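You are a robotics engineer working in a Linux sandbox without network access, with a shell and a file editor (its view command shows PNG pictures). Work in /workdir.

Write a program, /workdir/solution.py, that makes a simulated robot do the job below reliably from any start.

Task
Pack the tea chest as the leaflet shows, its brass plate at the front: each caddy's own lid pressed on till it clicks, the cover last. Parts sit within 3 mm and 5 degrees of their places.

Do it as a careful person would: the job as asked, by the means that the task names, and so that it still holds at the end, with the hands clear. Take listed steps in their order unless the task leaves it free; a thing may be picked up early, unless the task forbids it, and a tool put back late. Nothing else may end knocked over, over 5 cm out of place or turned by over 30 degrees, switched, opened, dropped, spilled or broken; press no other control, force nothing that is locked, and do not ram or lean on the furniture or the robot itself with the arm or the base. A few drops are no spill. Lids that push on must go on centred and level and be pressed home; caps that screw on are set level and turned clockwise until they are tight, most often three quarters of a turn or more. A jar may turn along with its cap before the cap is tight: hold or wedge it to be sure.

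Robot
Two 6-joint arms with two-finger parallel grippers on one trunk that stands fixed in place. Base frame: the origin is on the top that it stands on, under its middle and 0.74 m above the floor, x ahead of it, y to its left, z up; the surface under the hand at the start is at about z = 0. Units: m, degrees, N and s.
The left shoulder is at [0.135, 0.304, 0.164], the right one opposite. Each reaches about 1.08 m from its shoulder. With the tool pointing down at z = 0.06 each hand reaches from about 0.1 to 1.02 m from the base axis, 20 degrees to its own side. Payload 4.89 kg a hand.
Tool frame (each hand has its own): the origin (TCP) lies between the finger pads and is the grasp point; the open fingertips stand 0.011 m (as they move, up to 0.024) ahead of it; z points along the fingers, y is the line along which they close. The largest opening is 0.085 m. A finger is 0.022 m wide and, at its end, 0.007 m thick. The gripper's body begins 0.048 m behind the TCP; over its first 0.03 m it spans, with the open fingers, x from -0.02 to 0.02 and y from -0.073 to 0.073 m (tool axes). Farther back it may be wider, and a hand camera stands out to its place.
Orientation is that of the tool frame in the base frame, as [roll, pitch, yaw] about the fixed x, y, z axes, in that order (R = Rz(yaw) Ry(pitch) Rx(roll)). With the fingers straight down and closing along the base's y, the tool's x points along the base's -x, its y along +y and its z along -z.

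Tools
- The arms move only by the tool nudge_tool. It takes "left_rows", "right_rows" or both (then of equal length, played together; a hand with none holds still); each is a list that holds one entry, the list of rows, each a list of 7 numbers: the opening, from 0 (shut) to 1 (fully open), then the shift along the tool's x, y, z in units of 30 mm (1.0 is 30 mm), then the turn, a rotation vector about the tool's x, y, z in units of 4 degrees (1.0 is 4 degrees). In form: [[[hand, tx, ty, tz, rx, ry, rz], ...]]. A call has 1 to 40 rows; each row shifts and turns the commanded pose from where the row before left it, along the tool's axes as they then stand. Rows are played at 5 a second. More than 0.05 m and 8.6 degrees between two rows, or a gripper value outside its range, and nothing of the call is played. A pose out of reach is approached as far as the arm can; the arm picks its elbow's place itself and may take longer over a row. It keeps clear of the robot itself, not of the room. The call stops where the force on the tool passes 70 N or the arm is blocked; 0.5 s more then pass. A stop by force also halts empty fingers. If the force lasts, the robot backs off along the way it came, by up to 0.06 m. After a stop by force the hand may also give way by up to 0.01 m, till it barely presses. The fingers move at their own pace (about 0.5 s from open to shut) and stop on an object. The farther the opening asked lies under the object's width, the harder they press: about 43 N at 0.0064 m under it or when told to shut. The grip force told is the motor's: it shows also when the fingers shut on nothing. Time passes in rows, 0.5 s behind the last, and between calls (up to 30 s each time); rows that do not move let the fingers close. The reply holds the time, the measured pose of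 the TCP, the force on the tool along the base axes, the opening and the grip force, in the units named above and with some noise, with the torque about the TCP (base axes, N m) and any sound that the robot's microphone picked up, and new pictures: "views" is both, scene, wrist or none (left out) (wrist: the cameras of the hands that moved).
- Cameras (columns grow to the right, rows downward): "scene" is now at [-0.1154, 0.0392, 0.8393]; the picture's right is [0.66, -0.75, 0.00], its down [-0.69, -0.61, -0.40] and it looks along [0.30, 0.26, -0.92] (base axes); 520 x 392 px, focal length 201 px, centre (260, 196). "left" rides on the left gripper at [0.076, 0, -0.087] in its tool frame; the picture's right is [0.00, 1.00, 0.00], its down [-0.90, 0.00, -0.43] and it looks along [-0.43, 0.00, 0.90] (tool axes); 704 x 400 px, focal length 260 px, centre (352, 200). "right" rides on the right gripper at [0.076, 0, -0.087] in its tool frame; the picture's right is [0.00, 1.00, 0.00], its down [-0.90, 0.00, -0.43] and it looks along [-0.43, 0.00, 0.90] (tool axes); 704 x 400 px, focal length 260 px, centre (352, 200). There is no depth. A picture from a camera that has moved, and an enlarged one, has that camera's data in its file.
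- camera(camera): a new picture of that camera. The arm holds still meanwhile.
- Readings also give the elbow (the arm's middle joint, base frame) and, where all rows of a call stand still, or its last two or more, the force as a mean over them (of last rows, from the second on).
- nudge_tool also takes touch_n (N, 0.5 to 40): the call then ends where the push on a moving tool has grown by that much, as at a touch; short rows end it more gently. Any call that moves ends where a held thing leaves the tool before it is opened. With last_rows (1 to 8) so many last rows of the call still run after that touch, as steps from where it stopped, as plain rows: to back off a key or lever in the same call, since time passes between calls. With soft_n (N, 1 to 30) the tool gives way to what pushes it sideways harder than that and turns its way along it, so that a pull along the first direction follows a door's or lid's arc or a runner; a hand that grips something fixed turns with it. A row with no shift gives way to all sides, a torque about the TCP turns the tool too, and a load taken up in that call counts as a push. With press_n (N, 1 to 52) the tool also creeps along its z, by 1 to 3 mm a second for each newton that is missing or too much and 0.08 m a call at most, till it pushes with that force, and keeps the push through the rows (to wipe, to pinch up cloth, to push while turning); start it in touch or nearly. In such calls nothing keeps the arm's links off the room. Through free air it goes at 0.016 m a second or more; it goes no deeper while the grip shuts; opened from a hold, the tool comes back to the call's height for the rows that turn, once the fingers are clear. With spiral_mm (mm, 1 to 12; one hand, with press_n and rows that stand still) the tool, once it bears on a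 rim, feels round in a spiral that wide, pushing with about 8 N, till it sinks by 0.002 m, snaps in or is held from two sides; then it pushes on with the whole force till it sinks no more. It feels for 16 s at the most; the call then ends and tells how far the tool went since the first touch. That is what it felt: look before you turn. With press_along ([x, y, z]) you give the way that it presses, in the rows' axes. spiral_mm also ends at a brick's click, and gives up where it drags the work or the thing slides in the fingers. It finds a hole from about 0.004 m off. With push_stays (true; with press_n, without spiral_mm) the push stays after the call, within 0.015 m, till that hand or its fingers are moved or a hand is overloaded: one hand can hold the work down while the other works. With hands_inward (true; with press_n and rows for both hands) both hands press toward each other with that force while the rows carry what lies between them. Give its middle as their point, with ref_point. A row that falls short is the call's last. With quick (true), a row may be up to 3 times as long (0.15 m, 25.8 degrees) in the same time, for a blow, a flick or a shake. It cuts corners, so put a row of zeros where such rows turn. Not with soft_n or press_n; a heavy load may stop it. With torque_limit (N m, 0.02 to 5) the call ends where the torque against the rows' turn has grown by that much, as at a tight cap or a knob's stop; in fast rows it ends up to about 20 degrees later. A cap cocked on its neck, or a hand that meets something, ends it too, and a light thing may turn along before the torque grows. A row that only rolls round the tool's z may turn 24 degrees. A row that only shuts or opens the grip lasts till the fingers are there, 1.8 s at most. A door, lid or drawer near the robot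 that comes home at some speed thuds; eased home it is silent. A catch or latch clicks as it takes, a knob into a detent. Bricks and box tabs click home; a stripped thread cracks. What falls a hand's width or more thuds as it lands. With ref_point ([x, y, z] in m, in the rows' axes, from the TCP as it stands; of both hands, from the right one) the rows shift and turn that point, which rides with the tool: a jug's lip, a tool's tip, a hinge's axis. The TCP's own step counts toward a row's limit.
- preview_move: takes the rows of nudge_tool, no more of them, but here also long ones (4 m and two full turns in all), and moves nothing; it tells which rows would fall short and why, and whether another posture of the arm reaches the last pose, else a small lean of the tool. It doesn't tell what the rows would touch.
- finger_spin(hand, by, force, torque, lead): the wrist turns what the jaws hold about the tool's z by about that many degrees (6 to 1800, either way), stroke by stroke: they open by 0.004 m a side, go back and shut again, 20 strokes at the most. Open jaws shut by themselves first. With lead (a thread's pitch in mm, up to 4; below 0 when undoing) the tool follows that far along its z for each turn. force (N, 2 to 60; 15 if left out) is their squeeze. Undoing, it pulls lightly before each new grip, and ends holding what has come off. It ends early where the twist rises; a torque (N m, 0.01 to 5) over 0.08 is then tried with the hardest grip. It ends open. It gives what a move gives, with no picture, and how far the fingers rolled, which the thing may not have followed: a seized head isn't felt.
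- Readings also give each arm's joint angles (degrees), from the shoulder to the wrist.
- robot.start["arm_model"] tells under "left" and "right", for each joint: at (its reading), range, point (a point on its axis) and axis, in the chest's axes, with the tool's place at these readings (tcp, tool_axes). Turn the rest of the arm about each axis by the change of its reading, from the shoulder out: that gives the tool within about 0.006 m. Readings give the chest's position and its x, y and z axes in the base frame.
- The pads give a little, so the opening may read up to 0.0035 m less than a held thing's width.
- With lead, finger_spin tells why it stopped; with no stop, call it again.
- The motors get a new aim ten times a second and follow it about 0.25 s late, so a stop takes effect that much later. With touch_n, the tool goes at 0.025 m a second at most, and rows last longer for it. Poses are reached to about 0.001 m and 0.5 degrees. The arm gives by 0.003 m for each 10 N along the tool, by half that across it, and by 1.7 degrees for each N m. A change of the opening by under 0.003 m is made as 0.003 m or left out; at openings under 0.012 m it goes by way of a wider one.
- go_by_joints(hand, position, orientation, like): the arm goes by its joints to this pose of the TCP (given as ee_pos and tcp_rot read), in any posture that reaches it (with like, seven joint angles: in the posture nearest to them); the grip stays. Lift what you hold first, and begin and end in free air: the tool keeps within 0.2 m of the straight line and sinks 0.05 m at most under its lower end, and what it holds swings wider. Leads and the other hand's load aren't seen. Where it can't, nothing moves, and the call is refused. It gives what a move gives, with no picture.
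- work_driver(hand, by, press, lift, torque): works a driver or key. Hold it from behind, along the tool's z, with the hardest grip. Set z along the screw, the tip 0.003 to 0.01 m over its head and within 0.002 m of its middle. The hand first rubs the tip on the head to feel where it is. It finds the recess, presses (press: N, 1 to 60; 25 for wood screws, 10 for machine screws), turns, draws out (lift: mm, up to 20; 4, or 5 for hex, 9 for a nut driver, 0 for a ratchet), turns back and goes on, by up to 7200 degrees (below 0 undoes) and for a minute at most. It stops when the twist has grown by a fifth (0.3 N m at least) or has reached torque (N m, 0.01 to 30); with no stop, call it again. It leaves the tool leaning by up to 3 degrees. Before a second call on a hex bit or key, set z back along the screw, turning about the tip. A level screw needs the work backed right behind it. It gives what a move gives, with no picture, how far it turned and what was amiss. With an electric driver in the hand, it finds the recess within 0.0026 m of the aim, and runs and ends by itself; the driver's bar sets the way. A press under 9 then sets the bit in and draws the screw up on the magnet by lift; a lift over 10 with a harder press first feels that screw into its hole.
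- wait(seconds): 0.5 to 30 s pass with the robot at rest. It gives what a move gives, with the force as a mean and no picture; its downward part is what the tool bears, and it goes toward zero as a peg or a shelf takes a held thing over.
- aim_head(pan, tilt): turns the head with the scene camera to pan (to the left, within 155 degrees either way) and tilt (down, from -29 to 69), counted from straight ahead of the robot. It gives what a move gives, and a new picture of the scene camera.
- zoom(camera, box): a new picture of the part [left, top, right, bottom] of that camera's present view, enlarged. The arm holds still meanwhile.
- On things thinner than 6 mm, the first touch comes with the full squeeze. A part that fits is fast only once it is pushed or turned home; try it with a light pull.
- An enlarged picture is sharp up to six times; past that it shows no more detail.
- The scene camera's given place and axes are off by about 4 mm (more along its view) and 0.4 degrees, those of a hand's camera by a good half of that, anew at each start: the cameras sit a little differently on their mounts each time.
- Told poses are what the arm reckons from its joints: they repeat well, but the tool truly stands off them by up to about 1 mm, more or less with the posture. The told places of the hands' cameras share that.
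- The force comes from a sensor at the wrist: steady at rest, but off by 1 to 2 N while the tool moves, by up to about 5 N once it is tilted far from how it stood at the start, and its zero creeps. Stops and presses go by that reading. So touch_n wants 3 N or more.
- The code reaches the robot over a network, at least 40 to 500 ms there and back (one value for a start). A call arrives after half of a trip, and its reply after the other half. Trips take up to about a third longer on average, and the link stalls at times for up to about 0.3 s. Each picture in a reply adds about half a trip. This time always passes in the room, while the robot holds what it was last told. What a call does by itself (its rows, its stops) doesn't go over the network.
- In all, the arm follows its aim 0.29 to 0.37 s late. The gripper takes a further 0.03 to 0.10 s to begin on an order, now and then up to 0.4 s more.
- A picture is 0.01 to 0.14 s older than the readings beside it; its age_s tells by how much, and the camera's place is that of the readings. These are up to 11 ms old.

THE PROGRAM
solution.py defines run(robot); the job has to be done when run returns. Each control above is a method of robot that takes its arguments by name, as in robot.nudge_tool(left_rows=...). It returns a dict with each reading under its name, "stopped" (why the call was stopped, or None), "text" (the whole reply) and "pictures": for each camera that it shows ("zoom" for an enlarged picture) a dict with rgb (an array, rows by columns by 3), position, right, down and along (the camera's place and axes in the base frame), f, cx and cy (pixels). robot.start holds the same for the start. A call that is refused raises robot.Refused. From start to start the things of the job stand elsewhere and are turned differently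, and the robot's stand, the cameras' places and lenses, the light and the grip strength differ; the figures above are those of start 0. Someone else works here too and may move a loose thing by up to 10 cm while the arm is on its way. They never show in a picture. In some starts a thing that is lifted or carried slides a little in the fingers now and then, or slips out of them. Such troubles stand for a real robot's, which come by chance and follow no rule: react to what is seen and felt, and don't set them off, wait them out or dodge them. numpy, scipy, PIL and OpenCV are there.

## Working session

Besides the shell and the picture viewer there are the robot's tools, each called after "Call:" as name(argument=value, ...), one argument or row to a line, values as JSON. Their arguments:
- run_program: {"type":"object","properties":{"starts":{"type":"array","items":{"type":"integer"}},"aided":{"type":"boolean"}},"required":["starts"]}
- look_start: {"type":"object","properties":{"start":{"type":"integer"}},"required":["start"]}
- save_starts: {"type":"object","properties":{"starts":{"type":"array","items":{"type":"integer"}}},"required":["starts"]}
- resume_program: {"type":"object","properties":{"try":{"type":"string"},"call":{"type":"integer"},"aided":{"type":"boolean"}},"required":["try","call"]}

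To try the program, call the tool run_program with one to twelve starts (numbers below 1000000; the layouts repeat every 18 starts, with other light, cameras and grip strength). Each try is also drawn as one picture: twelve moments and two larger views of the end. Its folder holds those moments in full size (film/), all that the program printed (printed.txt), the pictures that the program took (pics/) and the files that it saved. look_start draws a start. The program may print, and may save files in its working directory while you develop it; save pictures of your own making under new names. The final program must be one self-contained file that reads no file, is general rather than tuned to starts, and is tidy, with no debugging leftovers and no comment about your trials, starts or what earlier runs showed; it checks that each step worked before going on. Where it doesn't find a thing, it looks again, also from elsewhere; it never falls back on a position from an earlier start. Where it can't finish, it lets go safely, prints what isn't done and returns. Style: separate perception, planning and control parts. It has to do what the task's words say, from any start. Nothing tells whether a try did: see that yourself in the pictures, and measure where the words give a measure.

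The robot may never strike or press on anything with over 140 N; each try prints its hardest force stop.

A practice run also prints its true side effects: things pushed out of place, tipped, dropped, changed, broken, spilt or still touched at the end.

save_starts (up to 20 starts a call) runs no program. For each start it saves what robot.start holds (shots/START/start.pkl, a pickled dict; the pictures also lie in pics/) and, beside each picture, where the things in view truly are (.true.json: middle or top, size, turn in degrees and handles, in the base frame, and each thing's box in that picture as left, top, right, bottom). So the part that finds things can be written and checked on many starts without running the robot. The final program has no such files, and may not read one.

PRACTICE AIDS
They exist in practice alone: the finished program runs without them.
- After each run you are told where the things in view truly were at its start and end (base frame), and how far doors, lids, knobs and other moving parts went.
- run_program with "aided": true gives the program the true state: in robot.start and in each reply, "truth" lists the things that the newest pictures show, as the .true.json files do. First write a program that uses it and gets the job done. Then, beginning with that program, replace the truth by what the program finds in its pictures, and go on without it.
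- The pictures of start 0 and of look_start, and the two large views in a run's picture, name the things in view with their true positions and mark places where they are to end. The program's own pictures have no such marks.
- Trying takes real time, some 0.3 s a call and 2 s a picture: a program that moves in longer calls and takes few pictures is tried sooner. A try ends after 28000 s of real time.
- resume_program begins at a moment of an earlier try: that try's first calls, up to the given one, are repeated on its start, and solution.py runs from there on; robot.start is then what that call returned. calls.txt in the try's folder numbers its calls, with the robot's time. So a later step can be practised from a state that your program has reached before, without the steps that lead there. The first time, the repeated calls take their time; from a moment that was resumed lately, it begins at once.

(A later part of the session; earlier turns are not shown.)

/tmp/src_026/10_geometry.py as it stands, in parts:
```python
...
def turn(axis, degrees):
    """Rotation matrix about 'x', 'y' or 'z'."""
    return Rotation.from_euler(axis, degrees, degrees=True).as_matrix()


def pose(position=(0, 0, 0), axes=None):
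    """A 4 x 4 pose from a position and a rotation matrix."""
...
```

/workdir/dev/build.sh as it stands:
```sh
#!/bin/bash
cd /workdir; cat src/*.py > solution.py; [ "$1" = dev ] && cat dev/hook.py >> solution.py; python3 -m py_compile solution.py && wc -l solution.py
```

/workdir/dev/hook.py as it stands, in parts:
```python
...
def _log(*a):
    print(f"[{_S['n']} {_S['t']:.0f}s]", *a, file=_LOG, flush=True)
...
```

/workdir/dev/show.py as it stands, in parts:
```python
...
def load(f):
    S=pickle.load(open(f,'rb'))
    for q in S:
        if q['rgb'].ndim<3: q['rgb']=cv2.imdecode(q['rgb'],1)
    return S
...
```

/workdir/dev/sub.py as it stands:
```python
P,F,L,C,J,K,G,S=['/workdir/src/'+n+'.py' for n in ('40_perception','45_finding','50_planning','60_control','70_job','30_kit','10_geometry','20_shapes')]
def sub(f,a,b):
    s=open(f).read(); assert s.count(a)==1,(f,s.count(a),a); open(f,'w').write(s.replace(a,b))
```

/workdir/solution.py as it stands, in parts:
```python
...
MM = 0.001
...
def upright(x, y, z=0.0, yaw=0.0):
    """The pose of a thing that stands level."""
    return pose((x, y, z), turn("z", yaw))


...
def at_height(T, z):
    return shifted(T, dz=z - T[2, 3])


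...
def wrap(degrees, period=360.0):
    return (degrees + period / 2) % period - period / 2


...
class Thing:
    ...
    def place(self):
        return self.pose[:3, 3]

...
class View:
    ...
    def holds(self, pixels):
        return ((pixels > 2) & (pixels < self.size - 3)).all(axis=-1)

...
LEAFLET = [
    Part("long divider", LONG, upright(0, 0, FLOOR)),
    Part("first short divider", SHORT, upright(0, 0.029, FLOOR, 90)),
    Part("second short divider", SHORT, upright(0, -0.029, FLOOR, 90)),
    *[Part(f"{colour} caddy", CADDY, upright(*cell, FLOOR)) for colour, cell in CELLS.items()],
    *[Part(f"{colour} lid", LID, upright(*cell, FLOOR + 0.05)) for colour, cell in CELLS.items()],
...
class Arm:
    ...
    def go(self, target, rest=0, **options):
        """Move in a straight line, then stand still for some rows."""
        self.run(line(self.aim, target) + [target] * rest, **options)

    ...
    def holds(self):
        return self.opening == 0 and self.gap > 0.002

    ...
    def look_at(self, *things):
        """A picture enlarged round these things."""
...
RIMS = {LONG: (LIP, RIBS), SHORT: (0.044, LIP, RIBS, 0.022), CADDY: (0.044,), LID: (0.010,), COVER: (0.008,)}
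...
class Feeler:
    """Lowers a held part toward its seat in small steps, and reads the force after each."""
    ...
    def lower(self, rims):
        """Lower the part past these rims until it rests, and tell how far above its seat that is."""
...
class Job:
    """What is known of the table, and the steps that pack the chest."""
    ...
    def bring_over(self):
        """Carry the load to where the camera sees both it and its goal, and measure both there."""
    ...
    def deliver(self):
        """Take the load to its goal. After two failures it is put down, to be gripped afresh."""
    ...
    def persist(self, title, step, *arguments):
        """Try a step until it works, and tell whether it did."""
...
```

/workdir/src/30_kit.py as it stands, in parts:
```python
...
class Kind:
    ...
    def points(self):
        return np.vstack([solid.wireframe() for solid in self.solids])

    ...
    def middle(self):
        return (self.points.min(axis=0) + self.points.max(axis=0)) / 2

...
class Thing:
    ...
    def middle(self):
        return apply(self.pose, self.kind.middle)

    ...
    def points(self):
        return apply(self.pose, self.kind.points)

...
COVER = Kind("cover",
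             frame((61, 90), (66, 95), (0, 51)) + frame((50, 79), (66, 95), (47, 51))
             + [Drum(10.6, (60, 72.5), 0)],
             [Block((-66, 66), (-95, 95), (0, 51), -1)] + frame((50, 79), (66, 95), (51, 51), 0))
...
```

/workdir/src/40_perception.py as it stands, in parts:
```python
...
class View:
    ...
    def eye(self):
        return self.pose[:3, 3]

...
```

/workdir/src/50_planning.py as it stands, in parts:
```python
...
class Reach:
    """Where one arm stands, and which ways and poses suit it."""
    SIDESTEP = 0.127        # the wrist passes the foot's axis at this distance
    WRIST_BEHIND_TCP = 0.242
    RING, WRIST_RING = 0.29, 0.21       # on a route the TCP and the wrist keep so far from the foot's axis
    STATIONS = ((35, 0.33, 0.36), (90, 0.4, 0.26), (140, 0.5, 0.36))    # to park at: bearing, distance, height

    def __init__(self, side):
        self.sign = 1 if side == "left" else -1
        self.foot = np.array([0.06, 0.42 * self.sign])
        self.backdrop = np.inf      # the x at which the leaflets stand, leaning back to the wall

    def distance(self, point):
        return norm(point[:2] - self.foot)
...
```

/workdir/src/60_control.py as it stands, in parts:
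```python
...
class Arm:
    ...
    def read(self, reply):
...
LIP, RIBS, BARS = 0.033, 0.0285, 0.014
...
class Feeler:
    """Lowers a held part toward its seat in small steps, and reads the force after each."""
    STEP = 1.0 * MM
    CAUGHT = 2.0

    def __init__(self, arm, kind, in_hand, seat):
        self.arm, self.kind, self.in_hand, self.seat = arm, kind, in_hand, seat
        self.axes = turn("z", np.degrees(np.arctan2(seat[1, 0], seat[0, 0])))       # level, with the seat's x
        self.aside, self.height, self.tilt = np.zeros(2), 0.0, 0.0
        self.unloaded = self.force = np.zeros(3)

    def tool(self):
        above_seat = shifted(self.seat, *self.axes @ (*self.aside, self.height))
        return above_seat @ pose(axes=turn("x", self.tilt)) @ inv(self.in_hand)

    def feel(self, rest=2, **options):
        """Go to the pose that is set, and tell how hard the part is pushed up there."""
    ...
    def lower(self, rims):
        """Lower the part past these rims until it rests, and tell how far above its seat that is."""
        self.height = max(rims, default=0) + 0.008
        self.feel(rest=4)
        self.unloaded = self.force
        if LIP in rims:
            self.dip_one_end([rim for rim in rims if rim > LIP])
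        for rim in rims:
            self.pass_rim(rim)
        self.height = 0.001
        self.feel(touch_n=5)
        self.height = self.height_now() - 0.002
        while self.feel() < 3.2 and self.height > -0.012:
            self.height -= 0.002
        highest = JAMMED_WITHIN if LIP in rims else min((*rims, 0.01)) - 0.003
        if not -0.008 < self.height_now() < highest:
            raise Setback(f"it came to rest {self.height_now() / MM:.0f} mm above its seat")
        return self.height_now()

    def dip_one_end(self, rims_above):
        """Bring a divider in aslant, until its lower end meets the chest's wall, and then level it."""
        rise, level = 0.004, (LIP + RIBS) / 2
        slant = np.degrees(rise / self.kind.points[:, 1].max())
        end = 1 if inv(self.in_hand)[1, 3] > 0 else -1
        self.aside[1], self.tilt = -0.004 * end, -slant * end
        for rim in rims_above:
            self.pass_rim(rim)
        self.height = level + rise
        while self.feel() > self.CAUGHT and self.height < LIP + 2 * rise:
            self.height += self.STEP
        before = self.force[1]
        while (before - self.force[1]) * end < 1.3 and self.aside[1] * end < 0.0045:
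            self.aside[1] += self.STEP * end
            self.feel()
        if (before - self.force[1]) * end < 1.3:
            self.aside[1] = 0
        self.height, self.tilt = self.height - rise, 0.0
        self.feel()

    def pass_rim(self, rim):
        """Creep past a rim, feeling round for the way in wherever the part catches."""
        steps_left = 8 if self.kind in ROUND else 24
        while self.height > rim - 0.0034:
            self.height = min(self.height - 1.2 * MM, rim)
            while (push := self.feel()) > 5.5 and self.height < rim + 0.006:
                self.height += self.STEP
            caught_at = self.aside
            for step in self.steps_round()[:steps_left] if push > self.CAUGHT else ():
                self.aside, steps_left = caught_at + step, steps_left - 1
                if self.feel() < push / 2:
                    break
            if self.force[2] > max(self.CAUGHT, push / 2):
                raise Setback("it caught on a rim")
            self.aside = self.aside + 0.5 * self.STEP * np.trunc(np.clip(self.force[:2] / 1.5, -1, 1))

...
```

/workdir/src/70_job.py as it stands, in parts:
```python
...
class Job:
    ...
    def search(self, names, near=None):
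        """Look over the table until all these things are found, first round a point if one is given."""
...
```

```bash
cd /workdir; cat > dev/e12.py <<'EOF'
from sub import *
sub(L, "(140, 0.5, 0.36))", "(150, 0.5, 0.36))")
s=open(C).read()
a=s.index("    def dip_one_end"); b=s.index("    def pass_rim")
s=s[:a]+'''    def slant(self, rises):
        """Tilt the part so that its +x and +y sides lie so much above its middle."""
        about_y, about_x = np.degrees(rises / self.kind.points[:, :2].max(axis=0))
        self.tilt = turn("x", about_x) @ turn("y", -about_y)

    def sink_to(self, height, leeway):
        """Go down to a height, or as near to it as the part gets without bearing on anything."""
        self.height = height
        while self.feel() > self.CAUGHT and self.height < height + leeway:
            self.height += self.STEP

    def sidle(self, axis, way):
        """Step along an axis until the part meets the chest's side; go back to the middle if it meets nothing."""
        before = self.force[axis]
        while (before - self.force[axis]) * way < self.MET:
            if self.aside[axis] * way > 0.0045:
                self.aside[axis] = 0
                return
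            self.aside[axis] += self.STEP * way
            self.feel()

    def dip_one_end(self, rims_above):
        """Bring a divider in aslant, until its lower end meets the chest's wall, and then level it."""
        rise, level = 0.004, (LIP + RIBS) / 2
        end = 1 if inv(self.in_hand)[1, 3] > 0 else -1
        self.aside[1] = -0.004 * end
        self.slant((0, -rise * end))
        for rim in rims_above:
            self.pass_rim(rim)
        self.sink_to(level + rise, 0.006)
        self.sidle(1, end)
        self.height, self.tilt = self.height - rise, np.eye(3)
        self.feel()

    def dip_one_corner(self, rim):
        """Bring the cover down aslant, until its lowest corner lies against the chest's lip, and then level it."""
        rise, depth = 0.003, 0.003
        self.aside[:] = -0.002
        self.slant((rise, rise))
        self.sink_to(rim - depth + 2 * rise, depth)
        for axis in (1, 0):
            self.sidle(axis, 1)
            self.aside[axis] -= self.STEP
            self.feel()
        self.height, self.tilt = rim, np.eye(3)

'''+s[b:]
open(C,'w').write(s)
sub(C, "    CAUGHT = 2.0\n", "    CAUGHT, MET = 2.0, 1.3      # the force from below, and from the side\n")
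sub(C, "np.zeros(2), 0.0, 0.0", "np.zeros(2), 0.0, np.eye(3)")
sub(C, 'pose(axes=turn("x", self.tilt))', 'pose(axes=self.tilt)')
sub(C, '''            self.dip_one_end([rim for rim in rims if rim > LIP])
''', '''            self.dip_one_end([rim for rim in rims if rim > LIP])
        elif self.kind is COVER and rims:
            self.dip_one_corner(rims[0])
''')
EOF
cd dev && python3 e12.py; cd ..; sed -n '/^class Feeler/,/def pass_rim/p' src/60_control.py | head -50
```

```text
class Feeler:
    """Lowers a held part toward its seat in small steps, and reads the force after each."""
    STEP = 1.0 * MM
    CAUGHT, MET = 2.0, 1.3      # the force from below, and from the side

    def __init__(self, arm, kind, in_hand, seat):
        self.arm, self.kind, self.in_hand, self.seat = arm, kind, in_hand, seat
        self.axes = turn("z", np.degrees(np.arctan2(seat[1, 0], seat[0, 0])))       # level, with the seat's x
        self.aside, self.height, self.tilt = np.zeros(2), 0.0, np.eye(3)
        self.unloaded = self.force = np.zeros(3)

    def tool(self):
        above_seat = shifted(self.seat, *self.axes @ (*self.aside, self.height))
        return above_seat @ pose(axes=self.tilt) @ inv(self.in_hand)

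    def feel(self, rest=2, **options):
        """Go to the pose that is set, and tell how hard the part is pushed up there."""
        arm, target = self.arm, self.tool()
        arm.follow(line(arm.aim, target) + [target] * rest, **options)
        if not arm.holds():
            raise Setback("it left the fingers")
        self.force = arm.force @ self.axes - self.unloaded
        return self.force[2]

    def height_now(self):
        return self.height + self.arm.tool[2, 3] - self.tool()[2, 3]

    def lower(self, rims):
        """Lower the part past these rims until it rests, and tell how far above its seat that is."""
        self.height = max(rims, default=0) + 0.008
        self.feel(rest=4)
        self.unloaded = self.force
        if LIP in rims:
            self.dip_one_end([rim for rim in rims if rim > LIP])
        elif self.kind is COVER and rims:
            self.dip_one_corner(rims[0])
        for rim in rims:
            self.pass_rim(rim)
        self.height = 0.001
        self.feel(touch_n=5)
        self.height = self.height_now() - 0.002
        while self.feel() < 3.2 and self.height > -0.012:
            self.height -= 0.002
        highest = JAMMED_WITHIN if LIP in rims else min((*rims, 0.01)) - 0.003
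        if not -0.008 < self.height_now() < highest:
            raise Setback(f"it came to rest {self.height_now() / MM:.0f} mm above its seat")
        return self.height_now()

    def slant(self, rises):
        """Tilt the part so that its +x and +y sides lie so much above its middle."""
```

```bash
cd /workdir; python3 - <<'EOF'
import sys; sys.path.insert(0,'dev')
from sub import *
sub(C,"self.height, self.tilt = rim, np.eye(3)","self.height, self.tilt = rim - 0.001, np.eye(3)")
EOF
cat > dev/hook_cover.py <<'EOF'

def _pack(job):
    job.persist("stock", job.take_stock)
    job.persist("fetch", job.fetch, LEAFLET[-1])
    rng = np.random.default_rng(int(abs(job.things['chest'].place[0]) * 1e7))
    for k in range(9):
        job.bring_over()
        move, arm = job.move, job.move.arm
        e = rng.uniform(-1, 1, 3) * (2.5, 2.5, 0.6)
        goal = job.goal() @ upright(e[0] * MM, e[1] * MM, rng.uniform(-1, 1) * MM, e[2])
        arm.go(at_height(goal @ inv(move.in_hand), arm.aim[2, 3]))
        f = Feeler(arm, COVER, move.in_hand, goal); n = _S['n']; F = []
        feel = f.feel
        def g(*a, **k):
            r = feel(*a, **k); F.append(np.abs(f.force) if len(F) else np.zeros(3)); return r
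        f.feel = g
        _log('TRIAL', e)
        try: r = f"{f.lower(RIMS[COVER]) * 1000:.1f}"
        except Setback as x: r = str(x)
        print(e, 'end', f.aside * 1000 + e[:2], r, 'calls', _S['n'] - n, np.max(F[:-2], axis=0))
        arm.rise(move.carry.height)
        if not arm.holds(): return
Job.pack = _pack
EOF
dev/build.sh dev; cat dev/hook_cover.py >> solution.py
```

```text
2636 solution.py
```

Call:
run_program(
  starts=[79,76,72],
)

```text
start 79: the program ran to its end; ended at 249 s after 148 calls; force stops 0; side effects: chest cover is still touched; picture: runs/042_start79/film.png
truly, at the start (base frame, m): long divider middle [0.287, 0.67, 0.026], turned -90.0 degrees; short divider middle [0.247, 0.67, 0.026], turned -90.0 degrees; short divider middle [0.207, 0.67, 0.026], turned -90.0 degrees; green tea caddy middle [0.302, 0.204, 0.03], turned -95.0 degrees; red tea caddy middle [0.091, 0.168, 0.03], turned -69.0 degrees; yellow tea caddy middle [0.298, 0.285, 0.03], turned -81.0 degrees; blue tea caddy middle [0.156, 0.3, 0.03], turned -79.0 degrees; white tea caddy middle [0.266, 0.124, 0.03], turned -54.0 degrees; black tea caddy middle [0.188, 0.172, 0.03], turned -88.0 degrees; chest cover middle [0.385, 0.643, 0.037], turned -90.0 degrees; green caddy lid middle [0.442, 0.133, 0.008], turned -92.0 degrees; red caddy lid middle [0.375, 0.285, 0.008], turned -8.0 degrees; yellow caddy lid middle [0.408, 0.355, 0.008], turned 92.0 degrees; blue caddy lid middle [0.392, 0.203, 0.008], turned -90.0 degrees; white caddy lid middle [0.448, 0.271, 0.008], turned -96.0 degrees; black caddy lid middle [0.405, 0.43, 0.008], turned -111.0 degrees
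truly, at the end (base frame, m): long divider middle [0.287, 0.67, 0.026], turned -90.0 degrees; short divider middle [0.247, 0.67, 0.026], turned -90.0 degrees; short divider middle [0.207, 0.67, 0.026], turned -90.0 degrees; green tea caddy middle [0.302, 0.204, 0.03], turned -95.0 degrees; red tea caddy middle [0.091, 0.168, 0.03], turned -69.0 degrees; yellow tea caddy middle [0.298, 0.285, 0.03], turned -81.0 degrees; blue tea caddy middle [0.156, 0.3, 0.03], turned -79.0 degrees; white tea caddy middle [0.266, 0.124, 0.03], turned -54.0 degrees; black tea caddy middle [0.188, 0.172, 0.03], turned -88.0 degrees; chest cover middle [0.323, 0.434, 0.138], turned -82.0 degrees; green caddy lid middle [0.442, 0.133, 0.008], turned -92.0 degrees; red caddy lid middle [0.375, 0.285, 0.008], turned -8.0 degrees; yellow caddy lid middle [0.408, 0.355, 0.008], turned 92.0 degrees; blue caddy lid middle [0.392, 0.203, 0.008], turned -90.0 degrees; white caddy lid middle [0.448, 0.271, 0.008], turned -96.0 degrees; black caddy lid middle [0.405, 0.43, 0.008], turned -111.0 degrees
[0.  1.5 0.2] end [-1.   3.5] it caught on a rim calls 46 [1.8 1.9 7. ]
self.things[move.name].at(goal))
  File "solution.py", line 2327, in measure_load
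    raise Setback(f"the {move.name} was not seen in the hand")
<run_path>.Setback: the cover was not seen in the hand

0 done real 234 cpu 24 sim 249 calls 148 pics 25

start 76: the program ran to its end; ended at 403 s after 334 calls; force stops 0; side effects: chest cover is still touched; picture: runs/042_start76/film.png
truly, at the start (base frame, m): long divider middle [0.287, 0.22, 0.026], turned -90.0 degrees; short divider middle [0.247, 0.22, 0.026], turned -90.0 degrees; short divider middle [0.207, 0.22, 0.026], turned -90.0 degrees; green tea caddy middle [0.285, -0.24, 0.03], turned -86.0 degrees; yellow tea caddy middle [0.285, -0.168, 0.03], turned -99.0 degrees; blue tea caddy middle [0.135, -0.069, 0.03], turned -78.0 degrees; white tea caddy middle [0.273, -0.34, 0.03], turned -104.0 degrees; black tea caddy middle [0.2, -0.18, 0.03], turned -121.0 degrees; chest cover middle [0.4, 0.222, 0.037], turned -92.0 degrees; green caddy lid middle [0.456, -0.308, 0.008], turned -89.0 degrees; red caddy lid middle [0.366, -0.166, 0.008], turned -91.0 degrees; yellow caddy lid middle [0.436, -0.112, 0.008], turned -81.0 degrees; blue caddy lid middle [0.373, -0.271, 0.008], turned -87.0 degrees; white caddy lid middle [0.435, -0.183, 0.008], turned -99.0 degrees; black caddy lid middle [0.413, -0.015, 0.008], turned -71.0 degrees; leaflet middle [0.593, -0.465, 0.133], turned -90.0 degrees
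truly, at the end (base frame, m): long divider middle [0.287, 0.22, 0.026], turned -90.0 degrees; short divider middle [0.247, 0.22, 0.026], turned -90.0 degrees; short divider middle [0.207, 0.22, 0.026], turned -90.0 degrees; green tea caddy middle [0.285, -0.24, 0.03], turned -86.0 degrees; red tea caddy middle [0.141, -0.29, 0.03], turned -101.0 degrees; yellow tea caddy middle [0.285, -0.168, 0.03], turned -99.0 degrees; blue tea caddy middle [0.135, -0.069, 0.03], turned -78.0 degrees; white tea caddy middle [0.273, -0.34, 0.03], turned -104.0 degrees; black tea caddy middle [0.2, -0.18, 0.03], turned -121.0 degrees; chest cover middle [0.283, -0.01, 0.121], turned -91.0 degrees; green caddy lid middle [0.456, -0.308, 0.008], turned -89.0 degrees; red caddy lid middle [0.366, -0.166, 0.008], turned -91.0 degrees; yellow caddy lid middle [0.436, -0.112, 0.008], turned -81.0 degrees; blue caddy lid middle [0.373, -0.271, 0.008], turned -87.0 degrees; white caddy lid middle [0.435, -0.183, 0.008], turned -99.0 degrees; black caddy lid middle [0.413, -0.015, 0.008], turned -71.0 degrees
[ 2.   0.5 -0.1] end [3.  0.5] 1.6 calls 17 [1.7 1.2 2.8]
[-1.3 -1.7  0.5] end [-1.3 -1.7] -1.0 calls 29 [2.4 3.  2.9]
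[-0.1 -2.1  0. ] end [-1.1 -0.1] 0.8 calls 24 [2.  2.  2.6]
[0.3 2.2 0.5] end [-0.7  0.2] -0.4 calls 20 [1.  1.  2.2]
[2.1 1.3 0.2] end [-0.9  1.8] 0.2 calls 24 [1.7 2.5 2.6]
[2.3 0.1 0.5] end [ 1.3 -0.9] -0.5 calls 24 [1.  1.5 1.3]
[ 1.6  1.  -0.2] end [-0.4 -3.5] it caught on a rim calls 46 [3.7 2.6 8.7]
[0.3 0.6 0.4] end [-0.7  1.6] 1.3 calls 20 [1.  1.2 1. ]
[-1.3 -2.2 -0.2] end [-2.3  0.8] 2.3 calls 22 [1.2 1.4 1. ]
0 done real 421 cpu 17 sim 403 calls 334 pics 25

start 72: the program ran to its end; ended at 522 s after 346 calls; force stops 0; side effects: chest cover is still touched; picture: runs/042_start72/film.png
truly, at the start (base frame, m): green tea caddy middle [0.223, 0.137, 0.03], turned -2.0 degrees; red tea caddy middle [0.061, 0.156, 0.03], turned 16.0 degrees; yellow tea caddy middle [0.242, 0.204, 0.03], turned -90.0 degrees; blue tea caddy middle [0.101, 0.233, 0.03], turned -81.0 degrees; white tea caddy middle [0.183, 0.057, 0.03], turned -105.0 degrees; black tea caddy middle [0.135, 0.147, 0.03], turned -99.0 degrees; chest cover middle [0.339, 0.668, 0.037], turned -96.0 degrees; green caddy lid middle [0.288, 0.023, 0.008], turned -91.0 degrees; red caddy lid middle [0.31, 0.221, 0.008], turned -100.0 degrees; yellow caddy lid middle [0.374, 0.298, 0.008], turned -9.0 degrees; blue caddy lid middle [0.38, 0.133, 0.008], turned -95.0 degrees; white caddy lid middle [0.392, 0.22, 0.008], turned -87.0 degrees; black caddy lid middle [0.374, 0.388, 0.008], turned -83.0 degrees; leaflet middle [0.537, 0.42, 0.133], turned -90.0 degrees; leaflet middle [0.543, -0.065, 0.133], turned -90.0 degrees; tea glass middle [0.395, -0.125, 0.053], turned -90.0 degrees
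truly, at the end (base frame, m): green tea caddy middle [0.223, 0.137, 0.03], turned -2.0 degrees; red tea caddy middle [0.061, 0.156, 0.03], turned 16.0 degrees; yellow tea caddy middle [0.242, 0.204, 0.03], turned -90.0 degrees; blue tea caddy middle [0.101, 0.233, 0.03], turned -81.0 degrees; white tea caddy middle [0.183, 0.057, 0.03], turned -105.0 degrees; black tea caddy middle [0.135, 0.147, 0.03], turned -99.0 degrees; chest cover middle [0.338, 0.606, 0.123], turned -90.0 degrees; green caddy lid middle [0.288, 0.023, 0.008], turned -91.0 degrees; red caddy lid middle [0.31, 0.221, 0.008], turned -100.0 degrees; yellow caddy lid middle [0.374, 0.298, 0.008], turned -9.0 degrees; blue caddy lid middle [0.38, 0.133, 0.008], turned -95.0 degrees; white caddy lid middle [0.392, 0.22, 0.008], turned -87.0 degrees; black caddy lid middle [0.374, 0.388, 0.008], turned -83.0 degrees; leaflet middle [0.537, 0.42, 0.133], turned -90.0 degrees; tea chest middle [0.237, 0.385, 0.021], turned -90.0 degrees; head band middle [0.162, 0.945, 0.043], turned -90.0 degrees
[-0.2 -1.  -0.5] end [-1.2 -2. ] -0.2 calls 25 [1. 1. 1.]
[ 0.4 -2.3 -0.6] end [-0.6 -3.3] -0.4 calls 25 [1.6 0.9 0.8]
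[-0.5 -0.6 -0.3] end [-1.5 -1.6] -0.3 calls 25 [0.9 1.4 1.1]
[-1.5 -0.3  0.3] end [-2.5 -1.3] -1.0 calls 26 [1.5 1.3 1. ]
[-1.2 -0.5 -0.1] end [-2.2 -0.5] -0.4 calls 21 [1.7 1.7 1.1]
[ 0.3 -1.3 -0.5] end [-0.7 -2.3] -1.2 calls 26 [1.3 1.2 0.7]
[0.1 0.  0.3] end [-0.9 -1. ] -1.2 calls 26 [1.2 1.4 0.7]
[-0.3  2.4  0.4] end [-1.3  1.4] -1.3 calls 26 [0.6 0.7 0.9]
[ 0.7  2.3 -0.2] end [-0.3  1.3] -0.5 calls 26 [0.7 1.  1. ]
0 done real 466 cpu 17 sim 522 calls 346 pics 27
```

```bash
cd /workdir; cat > dev/tr.py <<'EOF'
import sys,re
L=open(f'runs/{sys.argv[1]}/log.txt').read().split('TRIAL')[int(sys.argv[2])].split('bring_over')[0].split('\n')
print(L[0])
for l in L[1:int(sys.argv[3])]:
    m=re.search(r'at \((\S+) y\S+ t(\S+)\) aim \[([^\]]*)\] F (\[[^\]]*\]) M (\[[^\]]*\])',l)
    if m: print(*[' '.join(x.split()) for x in m.groups()],sep=' | ')
EOF
python3 dev/tr.py 042_start79 1 26; python3 dev/tr.py 042_start76 7 24; grep -m3 "refit chest\|fit_held" runs/042_start72/log.txt | cut -c1-140;  grep "refit chest" runs/042_start72/log.txt | cut -c1-140 | tail -3
```

```text
 [0.  1.5 0.2]
285.5,437.3,130.3 | 0.3 | 285.8 437. 130.4 | [ 0.2 -0. -2. ] | [ 5. -5. 0.]
281.0,432.5,126.3 | 3.1 | 280.1 432.4 125.3 | [0.7 0.6 0.2] | [-22. 13. 3.]
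279.9,431.9,126.6 | 3.2 | 280.1 432.4 126.3 | [ 0.3 0.2 -1.3] | [-5. 5. 1.]
280.3,433.3,126.4 | 3.1 | 280.1 433.4 126.3 | [ 0.1 0. -0.8] | [-12. 5. 0.]
280.4,434.7,126.7 | 3.2 | 280.1 434.4 126.3 | [ 0.1 0.1 -1.4] | [-4. 2. 0.]
280.4,434.7,126.7 | 3.2 | 280.1 435.4 126.3 | [ 0.1 0.1 -1.4] | [-3. 1. 0.]
280.4,436.7,126.8 | 3.2 | 280.1 436.4 126.3 | [ 0.2 -0.2 -1.7] | [3. 3. 0.]
280.4,436.7,126.8 | 3.2 | 280.1 437.4 126.3 | [ 0.2 -0.2 -1.9] | [ 1. 2. -1.]
279.8,438.6,126.7 | 3.2 | 280.1 438.4 126.3 | [-0.1 -0.3 -1.9] | [-1. -1. 0.]
280.7,439.1,127.1 | 3.2 | 280.1 439.4 126.3 | [ 0. -0.2 -1.9] | [ 0. 2. -2.]
280.0,433.4,127.0 | 3.2 | 280.1 433.4 126.3 | [ 0.1 0.1 -1.7] | [-10. 5. 0.]
281.4,433.2,126.8 | 3.2 | 281.1 433.4 126.3 | [ 0. 0.1 -1.6] | [-7. 4. -1.]
281.4,433.2,126.8 | 3.2 | 282.1 433.4 126.3 | [ 0. 0.1 -1.7] | [-5. 1. -1.]
283.5,433.4,126.7 | 3.2 | 283.1 433.4 126.3 | [ 0.1 0.1 -1.7] | [-4. 4. -1.]
283.5,433.4,126.7 | 3.2 | 284.1 433.4 126.3 | [ 0. 0.1 -1.7] | [-2. -1. -2.]
285.0,433.2,126.6 | 3.2 | 285.1 433.4 126.3 | [ 0.1 0.1 -1.7] | [-4. 0. -1.]
285.8,433.6,127.4 | 3.2 | 286.1 433.4 126.3 | [ 0. 0.1 -1.7] | [-4. 3. -1.]
287.0,433.3,126.4 | 3.2 | 287.1 433.4 126.3 | [ 0.1 0.1 -1.8] | [-7. -1. 0.]
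281.4,433.4,126.9 | 3.2 | 281.1 433.4 126.3 | [-0.2 -0. -2. ] | [-1. -2. 1.]
285.2,435.9,123.0 | 0.3 | 284.8 436. 120.2 | [-1.3 -1. 2.8] | [-8. 3. -3.]
285.4,435.0,122.7 | 0.2 | 284.8 435. 120.2 | [-0.3 1.4 3.1] | [ -8. -6. -13.]
284.3,435.3,122.9 | 0.3 | 283.8 436. 120.2 | [ 0.6 -1.6 3.7] | [-4. -8. -7.]
283.8,435.0,122.9 | 0.2 | 283.8 435. 120.2 | [0.3 0.7 3.4] | [ 3. -4. 16.]
284.7,436.6,122.7 | 0.2 | 284.8 437. 120.2 | [-1.3 -1.7 4.1] | [ 7. -1. 7.]
285.3,435.9,122.6 | 0.2 | 285.8 436. 120.2 | [-1.6 1. 3.7] | [ 7. -5. 12.]
 [ 1.6  1.  -0.2]
287.6,-11.5,129.5 | 1.1 | 287.3 -11.3 129.6 | [ 0.7 -0.1 -1.4] | [ 1. 14. 0.]
281.8,-16.9,124.9 | 4.1 | 281.6 -15.8 124.5 | [ 0.9 -0.8 -0.3] | [-22. 17. 10.]
282.0,-16.2,124.5 | 4.1 | 281.6 -14.8 124.5 | [ 0.4 -2.1 -0.4] | [-22. 12. 12.]
282.0,-16.2,124.5 | 4.1 | 281.6 -15.8 124.5 | [ 0.3 -2.1 -0.3] | [-21. 15. 12.]
282.7,-16.6,124.2 | 4.0 | 282.6 -15.8 124.5 | [-0.1 -0.7 -0.4] | [-19. 18. 0.]
283.7,-16.7,124.8 | 4.3 | 283.6 -15.8 124.5 | [ 0.2 -0.2 -1.2] | [-1. 7. 2.]
284.5,-16.1,124.5 | 4.1 | 284.6 -15.8 124.5 | [-0.7 -0.6 -0.6] | [-24. 5. 1.]
285.8,-16.1,124.6 | 4.1 | 285.6 -15.9 124.5 | [-0.2 -0.4 -0.7] | [-9. 8. 2.]
286.4,-16.4,124.3 | 4.2 | 286.6 -15.9 124.5 | [-0.6 0. 0. ] | [-14. 2. -2.]
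287.5,-16.7,124.2 | 4.2 | 287.6 -15.9 124.5 | [ 0.1 -0.1 -1.1] | [-9. 3. 4.]
288.7,-16.1,124.4 | 4.1 | 288.6 -15.9 124.5 | [ 0.2 -0.7 -1.2] | [-8. 6. 4.]
282.5,-16.0,124.3 | 4.2 | 282.6 -15.8 124.5 | [ 0.8 -0.8 -1.4] | [ 0. 15. 2.]
286.2,-14.4,123.2 | 1.2 | 286.3 -13.3 119.4 | [-3. 0.1 7.3] | [25. 12. 11.]
286.2,-14.4,123.1 | 1.2 | 286.3 -13.3 120.4 | [-2.9 0.2 7.2] | [23. 16. 8.]
286.6,-14.0,123.1 | 1.2 | 286.3 -13.3 121.4 | [-1.3 -1.7 5. ] | [18. 12. 3.]
286.7,-14.0,123.1 | 1.1 | 286.3 -13.3 122.4 | [-0.7 0. 3.3] | [ 4. 12. 4.]
285.6,-13.8,123.2 | 1.2 | 285.3 -13.3 122.4 | [ 1.8 -0.3 2.9] | [-4. -2. -2.]
286.1,-12.6,123.3 | 1.1 | 286.3 -12.3 122.4 | [-0.2 -0.7 1.1] | [15. 12. 3.]
286.0,-14.5,123.2 | 1.2 | 286.3 -14.3 122.4 | [0.5 0.1 0.2] | [ 9. 13. 4.]
286.0,-14.5,123.2 | 1.2 | 286.3 -14.3 121.2 | [-0.4 0.8 5.1] | [-3. 9. -1.]
286.0,-14.5,123.1 | 1.2 | 286.3 -14.3 122.2 | [0.1 0.2 3.1] | [25. 15. 9.]
285.5,-14.7,123.2 | 1.3 | 285.3 -14.3 122.2 | [ 2.1 -0.4 3. ] | [8. 7. 1.]
285.6,-14.1,122.9 | 1.2 | 286.3 -13.3 122.2 | [ 0.2 -1.9 3.2] | [20. 19. 9.]
[78 135s]   fit#18 fit_held cover 0.88 (374.6,603.8,99.4 y-0.1 t0.2) moved[ 0.4 -0.8 -0. ] 
[78 135s]   fit#18 fit_held cover 0.87 (374.5,603.7,99.7 y-0.1 t0.2) moved[ 0.3 -0.9  0.3] 
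[78 135s]   fit#18 fit_held cover 0.87 (374.4,603.7,99.6 y-0.1 t0.3) moved[ 0.4 -0.9  0.2] 
```

```bash
cd /workdir; cat > dev/hook_cover2.py <<'EOF'

def _tr(name):
    q = [q for q in _S['truth'] if q['name'] == name]
    return q and q[0]
def _pack(job):
    job.persist("stock", job.take_stock)
    for _ in range(3):
        job.persist("fetch", job.fetch, LEAFLET[-1])
        if job.move.base: break
        job.deliver()
    for k in range(2):
        job.bring_over()
        move, arm = job.move, job.move.arm
        a, b = _tr('chest cover'), _tr('tea chest')
        ec, eh = (job.things['cover'].middle - a['centre']) * 1000, (job.things['chest'].middle - b['centre']) * 1000
        goal = job.goal()
        arm.go(at_height(goal @ inv(move.in_hand), arm.aim[2, 3]))
        f = Feeler(arm, COVER, move.in_hand, goal); f.height = 0.016; f.feel(rest=4)
        arm.look_at(job.things['chest'])
        a = _tr('chest cover'); b = _tr('tea chest') or b
        print(arm.side[0], 'err cover', ec, 'chest', eh, 'off', (np.array(a['centre']) - b['centre']) * 1000 - (0, 0, 65.2), round(wrap(a['yaw'] - b['yaw'], 180), 1), a['tilt'], 'tool-aim', (arm.tool - arm.aim)[:3, 3] * 1000)
        arm.rise(move.carry.height)
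    print(np.r_[arm.mount_error[:3] * 1000, np.degrees(arm.mount_error[3:]) * 10])
Job.pack = _pack
EOF
dev/build.sh dev; cat dev/hook_cover2.py >> solution.py; python3 -c "
import pickle
L=pickle.load(open('runs/039_start36/log.pkl','rb')); print(L[5]['truth'][0])" | cut -c1-400
```

```text
2636 solution.py
{'name': 'long divider', 'centre': [0.237, 0.62, 0.026], 'size': [0.169, 0.004, 0.044], 'yaw': -90.0, 'tilt': 0, 'foot_top_z': [0.004, 0.048]}
```

Call:
run_program(
  starts=[79,76,74,81],
  aided=true,
)

```text
start 79: the program ran to its end; ended at 122 s after 72 calls; force stops 0; side effects: chest cover is still touched; picture: runs/043_start79/film.png
truly, at the start (base frame, m): long divider middle [0.287, 0.67, 0.026], turned -90.0 degrees; short divider middle [0.247, 0.67, 0.026], turned -90.0 degrees; short divider middle [0.207, 0.67, 0.026], turned -90.0 degrees; green tea caddy middle [0.302, 0.204, 0.03], turned -95.0 degrees; red tea caddy middle [0.091, 0.168, 0.03], turned -69.0 degrees; yellow tea caddy middle [0.298, 0.285, 0.03], turned -81.0 degrees; blue tea caddy middle [0.156, 0.3, 0.03], turned -79.0 degrees; white tea caddy middle [0.266, 0.124, 0.03], turned -54.0 degrees; black tea caddy middle [0.188, 0.172, 0.03], turned -88.0 degrees; chest cover middle [0.385, 0.643, 0.037], turned -90.0 degrees; green caddy lid middle [0.442, 0.133, 0.008], turned -92.0 degrees; red caddy lid middle [0.375, 0.285, 0.008], turned -8.0 degrees; yellow caddy lid middle [0.408, 0.355, 0.008], turned 92.0 degrees; blue caddy lid middle [0.392, 0.203, 0.008], turned -90.0 degrees; white caddy lid middle [0.448, 0.271, 0.008], turned -96.0 degrees; black caddy lid middle [0.405, 0.43, 0.008], turned -111.0 degrees
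truly, at the end (base frame, m): long divider middle [0.287, 0.67, 0.026], turned -90.0 degrees; short divider middle [0.247, 0.67, 0.026], turned -90.0 degrees; short divider middle [0.207, 0.67, 0.026], turned -90.0 degrees; green tea caddy middle [0.302, 0.204, 0.03], turned -95.0 degrees; red tea caddy middle [0.091, 0.168, 0.03], turned -69.0 degrees; yellow tea caddy middle [0.298, 0.285, 0.03], turned -81.0 degrees; blue tea caddy middle [0.156, 0.3, 0.03], turned -79.0 degrees; white tea caddy middle [0.266, 0.124, 0.03], turned -54.0 degrees; black tea caddy middle [0.188, 0.172, 0.03], turned -88.0 degrees; chest cover middle [0.323, 0.434, 0.136], turned -90.0 degrees; green caddy lid middle [0.442, 0.133, 0.008], turned -92.0 degrees; red caddy lid middle [0.375, 0.285, 0.008], turned -8.0 degrees; yellow caddy lid middle [0.408, 0.355, 0.008], turned 92.0 degrees; blue caddy lid middle [0.392, 0.203, 0.008], turned -90.0 degrees; white caddy lid middle [0.448, 0.271, 0.008], turned -96.0 degrees; black caddy lid middle [0.405, 0.43, 0.008], turned -111.0 degrees
st'].middle - b['centre']) * 1000
                                                                                              ~^^^^^^^^^^
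TypeError: list indices must be integers or slices, not str

0 done real 102 cpu 13 sim 122 calls 72 pics 17

start 76: the program ran to its end; ended at 89 s after 77 calls; force stops 0; side effects: chest cover is still touched; picture: runs/043_start76/film.png
truly, at the start (base frame, m): long divider middle [0.287, 0.22, 0.026], turned -90.0 degrees; short divider middle [0.247, 0.22, 0.026], turned -90.0 degrees; short divider middle [0.207, 0.22, 0.026], turned -90.0 degrees; green tea caddy middle [0.285, -0.24, 0.03], turned -86.0 degrees; yellow tea caddy middle [0.285, -0.168, 0.03], turned -99.0 degrees; blue tea caddy middle [0.135, -0.069, 0.03], turned -78.0 degrees; white tea caddy middle [0.273, -0.34, 0.03], turned -104.0 degrees; black tea caddy middle [0.2, -0.18, 0.03], turned -121.0 degrees; chest cover middle [0.4, 0.222, 0.037], turned -92.0 degrees; green caddy lid middle [0.456, -0.308, 0.008], turned -89.0 degrees; red caddy lid middle [0.366, -0.166, 0.008], turned -91.0 degrees; yellow caddy lid middle [0.436, -0.112, 0.008], turned -81.0 degrees; blue caddy lid middle [0.373, -0.271, 0.008], turned -87.0 degrees; white caddy lid middle [0.435, -0.183, 0.008], turned -99.0 degrees; black caddy lid middle [0.413, -0.015, 0.008], turned -71.0 degrees; leaflet middle [0.593, -0.465, 0.133], turned -90.0 degrees
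truly, at the end (base frame, m): long divider middle [0.287, 0.22, 0.026], turned -90.0 degrees; short divider middle [0.247, 0.22, 0.026], turned -90.0 degrees; short divider middle [0.207, 0.22, 0.026], turned -90.0 degrees; green tea caddy middle [0.285, -0.24, 0.03], turned -86.0 degrees; red tea caddy middle [0.141, -0.29, 0.03], turned -101.0 degrees; yellow tea caddy middle [0.285, -0.168, 0.03], turned -99.0 degrees; blue tea caddy middle [0.135, -0.069, 0.03], turned -78.0 degrees; white tea caddy middle [0.273, -0.34, 0.03], turned -104.0 degrees; black tea caddy middle [0.2, -0.18, 0.03], turned -121.0 degrees; chest cover middle [0.286, -0.015, 0.121], turned -90.0 degrees; green caddy lid middle [0.456, -0.308, 0.008], turned -89.0 degrees; red caddy lid middle [0.366, -0.166, 0.008], turned -91.0 degrees; yellow caddy lid middle [0.436, -0.112, 0.008], turned -81.0 degrees; blue caddy lid middle [0.373, -0.271, 0.008], turned -87.0 degrees; white caddy lid middle [0.435, -0.183, 0.008], turned -99.0 degrees; black caddy lid middle [0.413, -0.015, 0.008], turned -71.0 degrees
l err cover [0.8 0.5 0.3] chest [0.6 0.1 0.1] off [ 0.   0.  -0.2] 0.0 0 tool-aim [-0.1  0.2  0. ]
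l err cover [ 0.9  0.1 -0.1] chest [0.8 0.2 0.2] off [-1.   0.   0.8] 0.0 0 tool-aim [-0.6  0.  -0. ]
[-1.   1.5 -0.3 -1.  -0.   0. ]
0 done real 88 cpu 13 sim 89 calls 77 pics 20

start 74: the program ran to its end; ended at 168 s after 97 calls; force stops 0; side effects: chest cover is still touched; picture: runs/043_start74/film.png
truly, at the start (base frame, m): long divider middle [0.287, 0.62, 0.026], turned -90.0 degrees; short divider middle [0.247, 0.62, 0.026], turned -90.0 degrees; green tea caddy middle [0.294, 0.144, 0.03], turned -80.0 degrees; red tea caddy middle [0.108, 0.195, 0.03], turned -62.0 degrees; yellow tea caddy middle [0.293, 0.239, 0.03], turned -93.0 degrees; blue tea caddy middle [0.209, 0.233, 0.03], turned -73.0 degrees; white tea caddy middle [0.227, 0.048, 0.03], turned -38.0 degrees; black tea caddy middle [0.214, 0.139, 0.03], turned -77.0 degrees; chest cover middle [0.384, 0.649, 0.037], turned -83.0 degrees; green caddy lid middle [0.333, 0.067, 0.008], turned -80.0 degrees; red caddy lid middle [0.36, 0.233, 0.008], turned -85.0 degrees; yellow caddy lid middle [0.429, 0.311, 0.008], turned -87.0 degrees; blue caddy lid middle [0.397, 0.147, 0.008], turned -80.0 degrees; white caddy lid middle [0.445, 0.223, 0.008], turned -72.0 degrees; black caddy lid middle [0.408, 0.477, 0.008], turned -116.0 degrees; leaflet middle [0.593, -0.065, 0.133], turned -90.0 degrees
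truly, at the end (base frame, m): long divider middle [0.287, 0.62, 0.026], turned -90.0 degrees; short divider middle [0.247, 0.62, 0.026], turned -90.0 degrees; short divider middle [0.207, 0.62, 0.026], turned -90.0 degrees; green tea caddy middle [0.294, 0.144, 0.03], turned -80.0 degrees; red tea caddy middle [0.108, 0.195, 0.03], turned -62.0 degrees; yellow tea caddy middle [0.293, 0.239, 0.03], turned -93.0 degrees; blue tea caddy middle [0.209, 0.233, 0.03], turned -73.0 degrees; white tea caddy middle [0.227, 0.048, 0.03], turned -38.0 degrees; black tea caddy middle [0.214, 0.139, 0.03], turned -77.0 degrees; chest cover middle [0.322, 0.385, 0.136], turned -90.0 degrees; green caddy lid middle [0.333, 0.067, 0.008], turned -80.0 degrees; red caddy lid middle [0.36, 0.233, 0.008], turned -85.0 degrees; yellow caddy lid middle [0.429, 0.311, 0.008], turned -87.0 degrees; blue caddy lid middle [0.397, 0.147, 0.008], turned -80.0 degrees; white caddy lid middle [0.445, 0.223, 0.008], turned -72.0 degrees; black caddy lid middle [0.408, 0.477, 0.008], turned -116.0 degrees
st'].middle - b['centre']) * 1000
                                                                                              ~^^^^^^^^^^
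TypeError: list indices must be integers or slices, not str

0 done real 148 cpu 24 sim 168 calls 97 pics 24

start 81: the program ran to its end; ended at 83 s after 53 calls; force stops 0; side effects: chest cover is still touched; picture: runs/043_start81/film.png
truly, at the start (base frame, m): long divider middle [0.337, 0.67, 0.026], turned -90.0 degrees; short divider middle [0.297, 0.67, 0.026], turned -90.0 degrees; short divider middle [0.257, 0.67, 0.026], turned -90.0 degrees; green tea caddy middle [0.337, 0.2, 0.03], turned -90.0 degrees; red tea caddy middle [0.177, 0.161, 0.03], turned -86.0 degrees; yellow tea caddy middle [0.332, 0.289, 0.03], turned -90.0 degrees; blue tea caddy middle [0.21, 0.306, 0.03], turned -76.0 degrees; white tea caddy middle [0.276, 0.099, 0.03], turned -80.0 degrees; black tea caddy middle [0.254, 0.2, 0.03], turned -90.0 degrees; chest cover middle [0.431, 0.669, 0.037], turned -96.0 degrees; green caddy lid middle [0.495, 0.105, 0.008], turned -105.0 degrees; red caddy lid middle [0.429, 0.284, 0.008], turned -96.0 degrees; yellow caddy lid middle [0.449, 0.364, 0.008], turned -96.0 degrees; blue caddy lid middle [0.431, 0.189, 0.008], turned -76.0 degrees; white caddy lid middle [0.511, 0.242, 0.008], turned -112.0 degrees; black caddy lid middle [0.45, 0.43, 0.008], turned -90.0 degrees
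truly, at the end (base frame, m): long divider middle [0.337, 0.67, 0.026], turned -90.0 degrees; short divider middle [0.297, 0.67, 0.026], turned -90.0 degrees; short divider middle [0.257, 0.67, 0.026], turned -90.0 degrees; green tea caddy middle [0.337, 0.2, 0.03], turned -90.0 degrees; red tea caddy middle [0.177, 0.161, 0.03], turned -86.0 degrees; yellow tea caddy middle [0.332, 0.289, 0.03], turned -90.0 degrees; blue tea caddy middle [0.21, 0.306, 0.03], turned -76.0 degrees; white tea caddy middle [0.276, 0.099, 0.03], turned -80.0 degrees; black tea caddy middle [0.254, 0.2, 0.03], turned -90.0 degrees; chest cover middle [0.372, 0.434, 0.137], turned -90.0 degrees; green caddy lid middle [0.495, 0.105, 0.008], turned -105.0 degrees; red caddy lid middle [0.429, 0.284, 0.008], turned -96.0 degrees; yellow caddy lid middle [0.449, 0.364, 0.008], turned -96.0 degrees; blue caddy lid middle [0.431, 0.189, 0.008], turned -76.0 degrees; white caddy lid middle [0.511, 0.242, 0.008], turned -112.0 degrees; black caddy lid middle [0.45, 0.43, 0.008], turned -90.0 degrees
st'].middle - b['centre']) * 1000
                                                                                              ~^^^^^^^^^^
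TypeError: list indices must be integers or slices, not str

0 done real 74 cpu 12 sim 82 calls 53 pics 14
```

```bash
cd /workdir; cat > dev/hook_cover2.py <<'EOF'

def _pack(job):
    job.persist("stock", job.take_stock)
    job.persist("fetch", job.fetch, LEAFLET[-1])
    job.bring_over()
    move, arm = job.move, job.move.arm
    goal = job.goal()
    arm.go(at_height(goal @ inv(move.in_hand), arm.aim[2, 3]))
    f = Feeler(arm, COVER, move.in_hand, goal); f.height = 0.016; f.feel(rest=6); f.unloaded = f.force; M0 = arm.torque
    for axis in (0, 1):
        for d in (0, -.75, .75, -1.5, 1.5, -2.25, 2.25, -3, 3):
            f.aside = np.zeros(2); f.aside[axis] = d * MM
            f.height = 0.013; f.feel(rest=0); f.height = 0.0072; f.feel(rest=4)
            at = (inv(goal) @ arm.tool @ move.in_hand)[:3, 3] * 1000
            print('xy'[axis], d, at, f.force, np.round((arm.torque - M0) * 100))
            f.height = 0.013; f.feel(rest=0)
    arm.rise(move.carry.height)
Job.pack = _pack
EOF
dev/build.sh dev; cat dev/hook_cover2.py >> solution.py
```

```text
2636 solution.py
```

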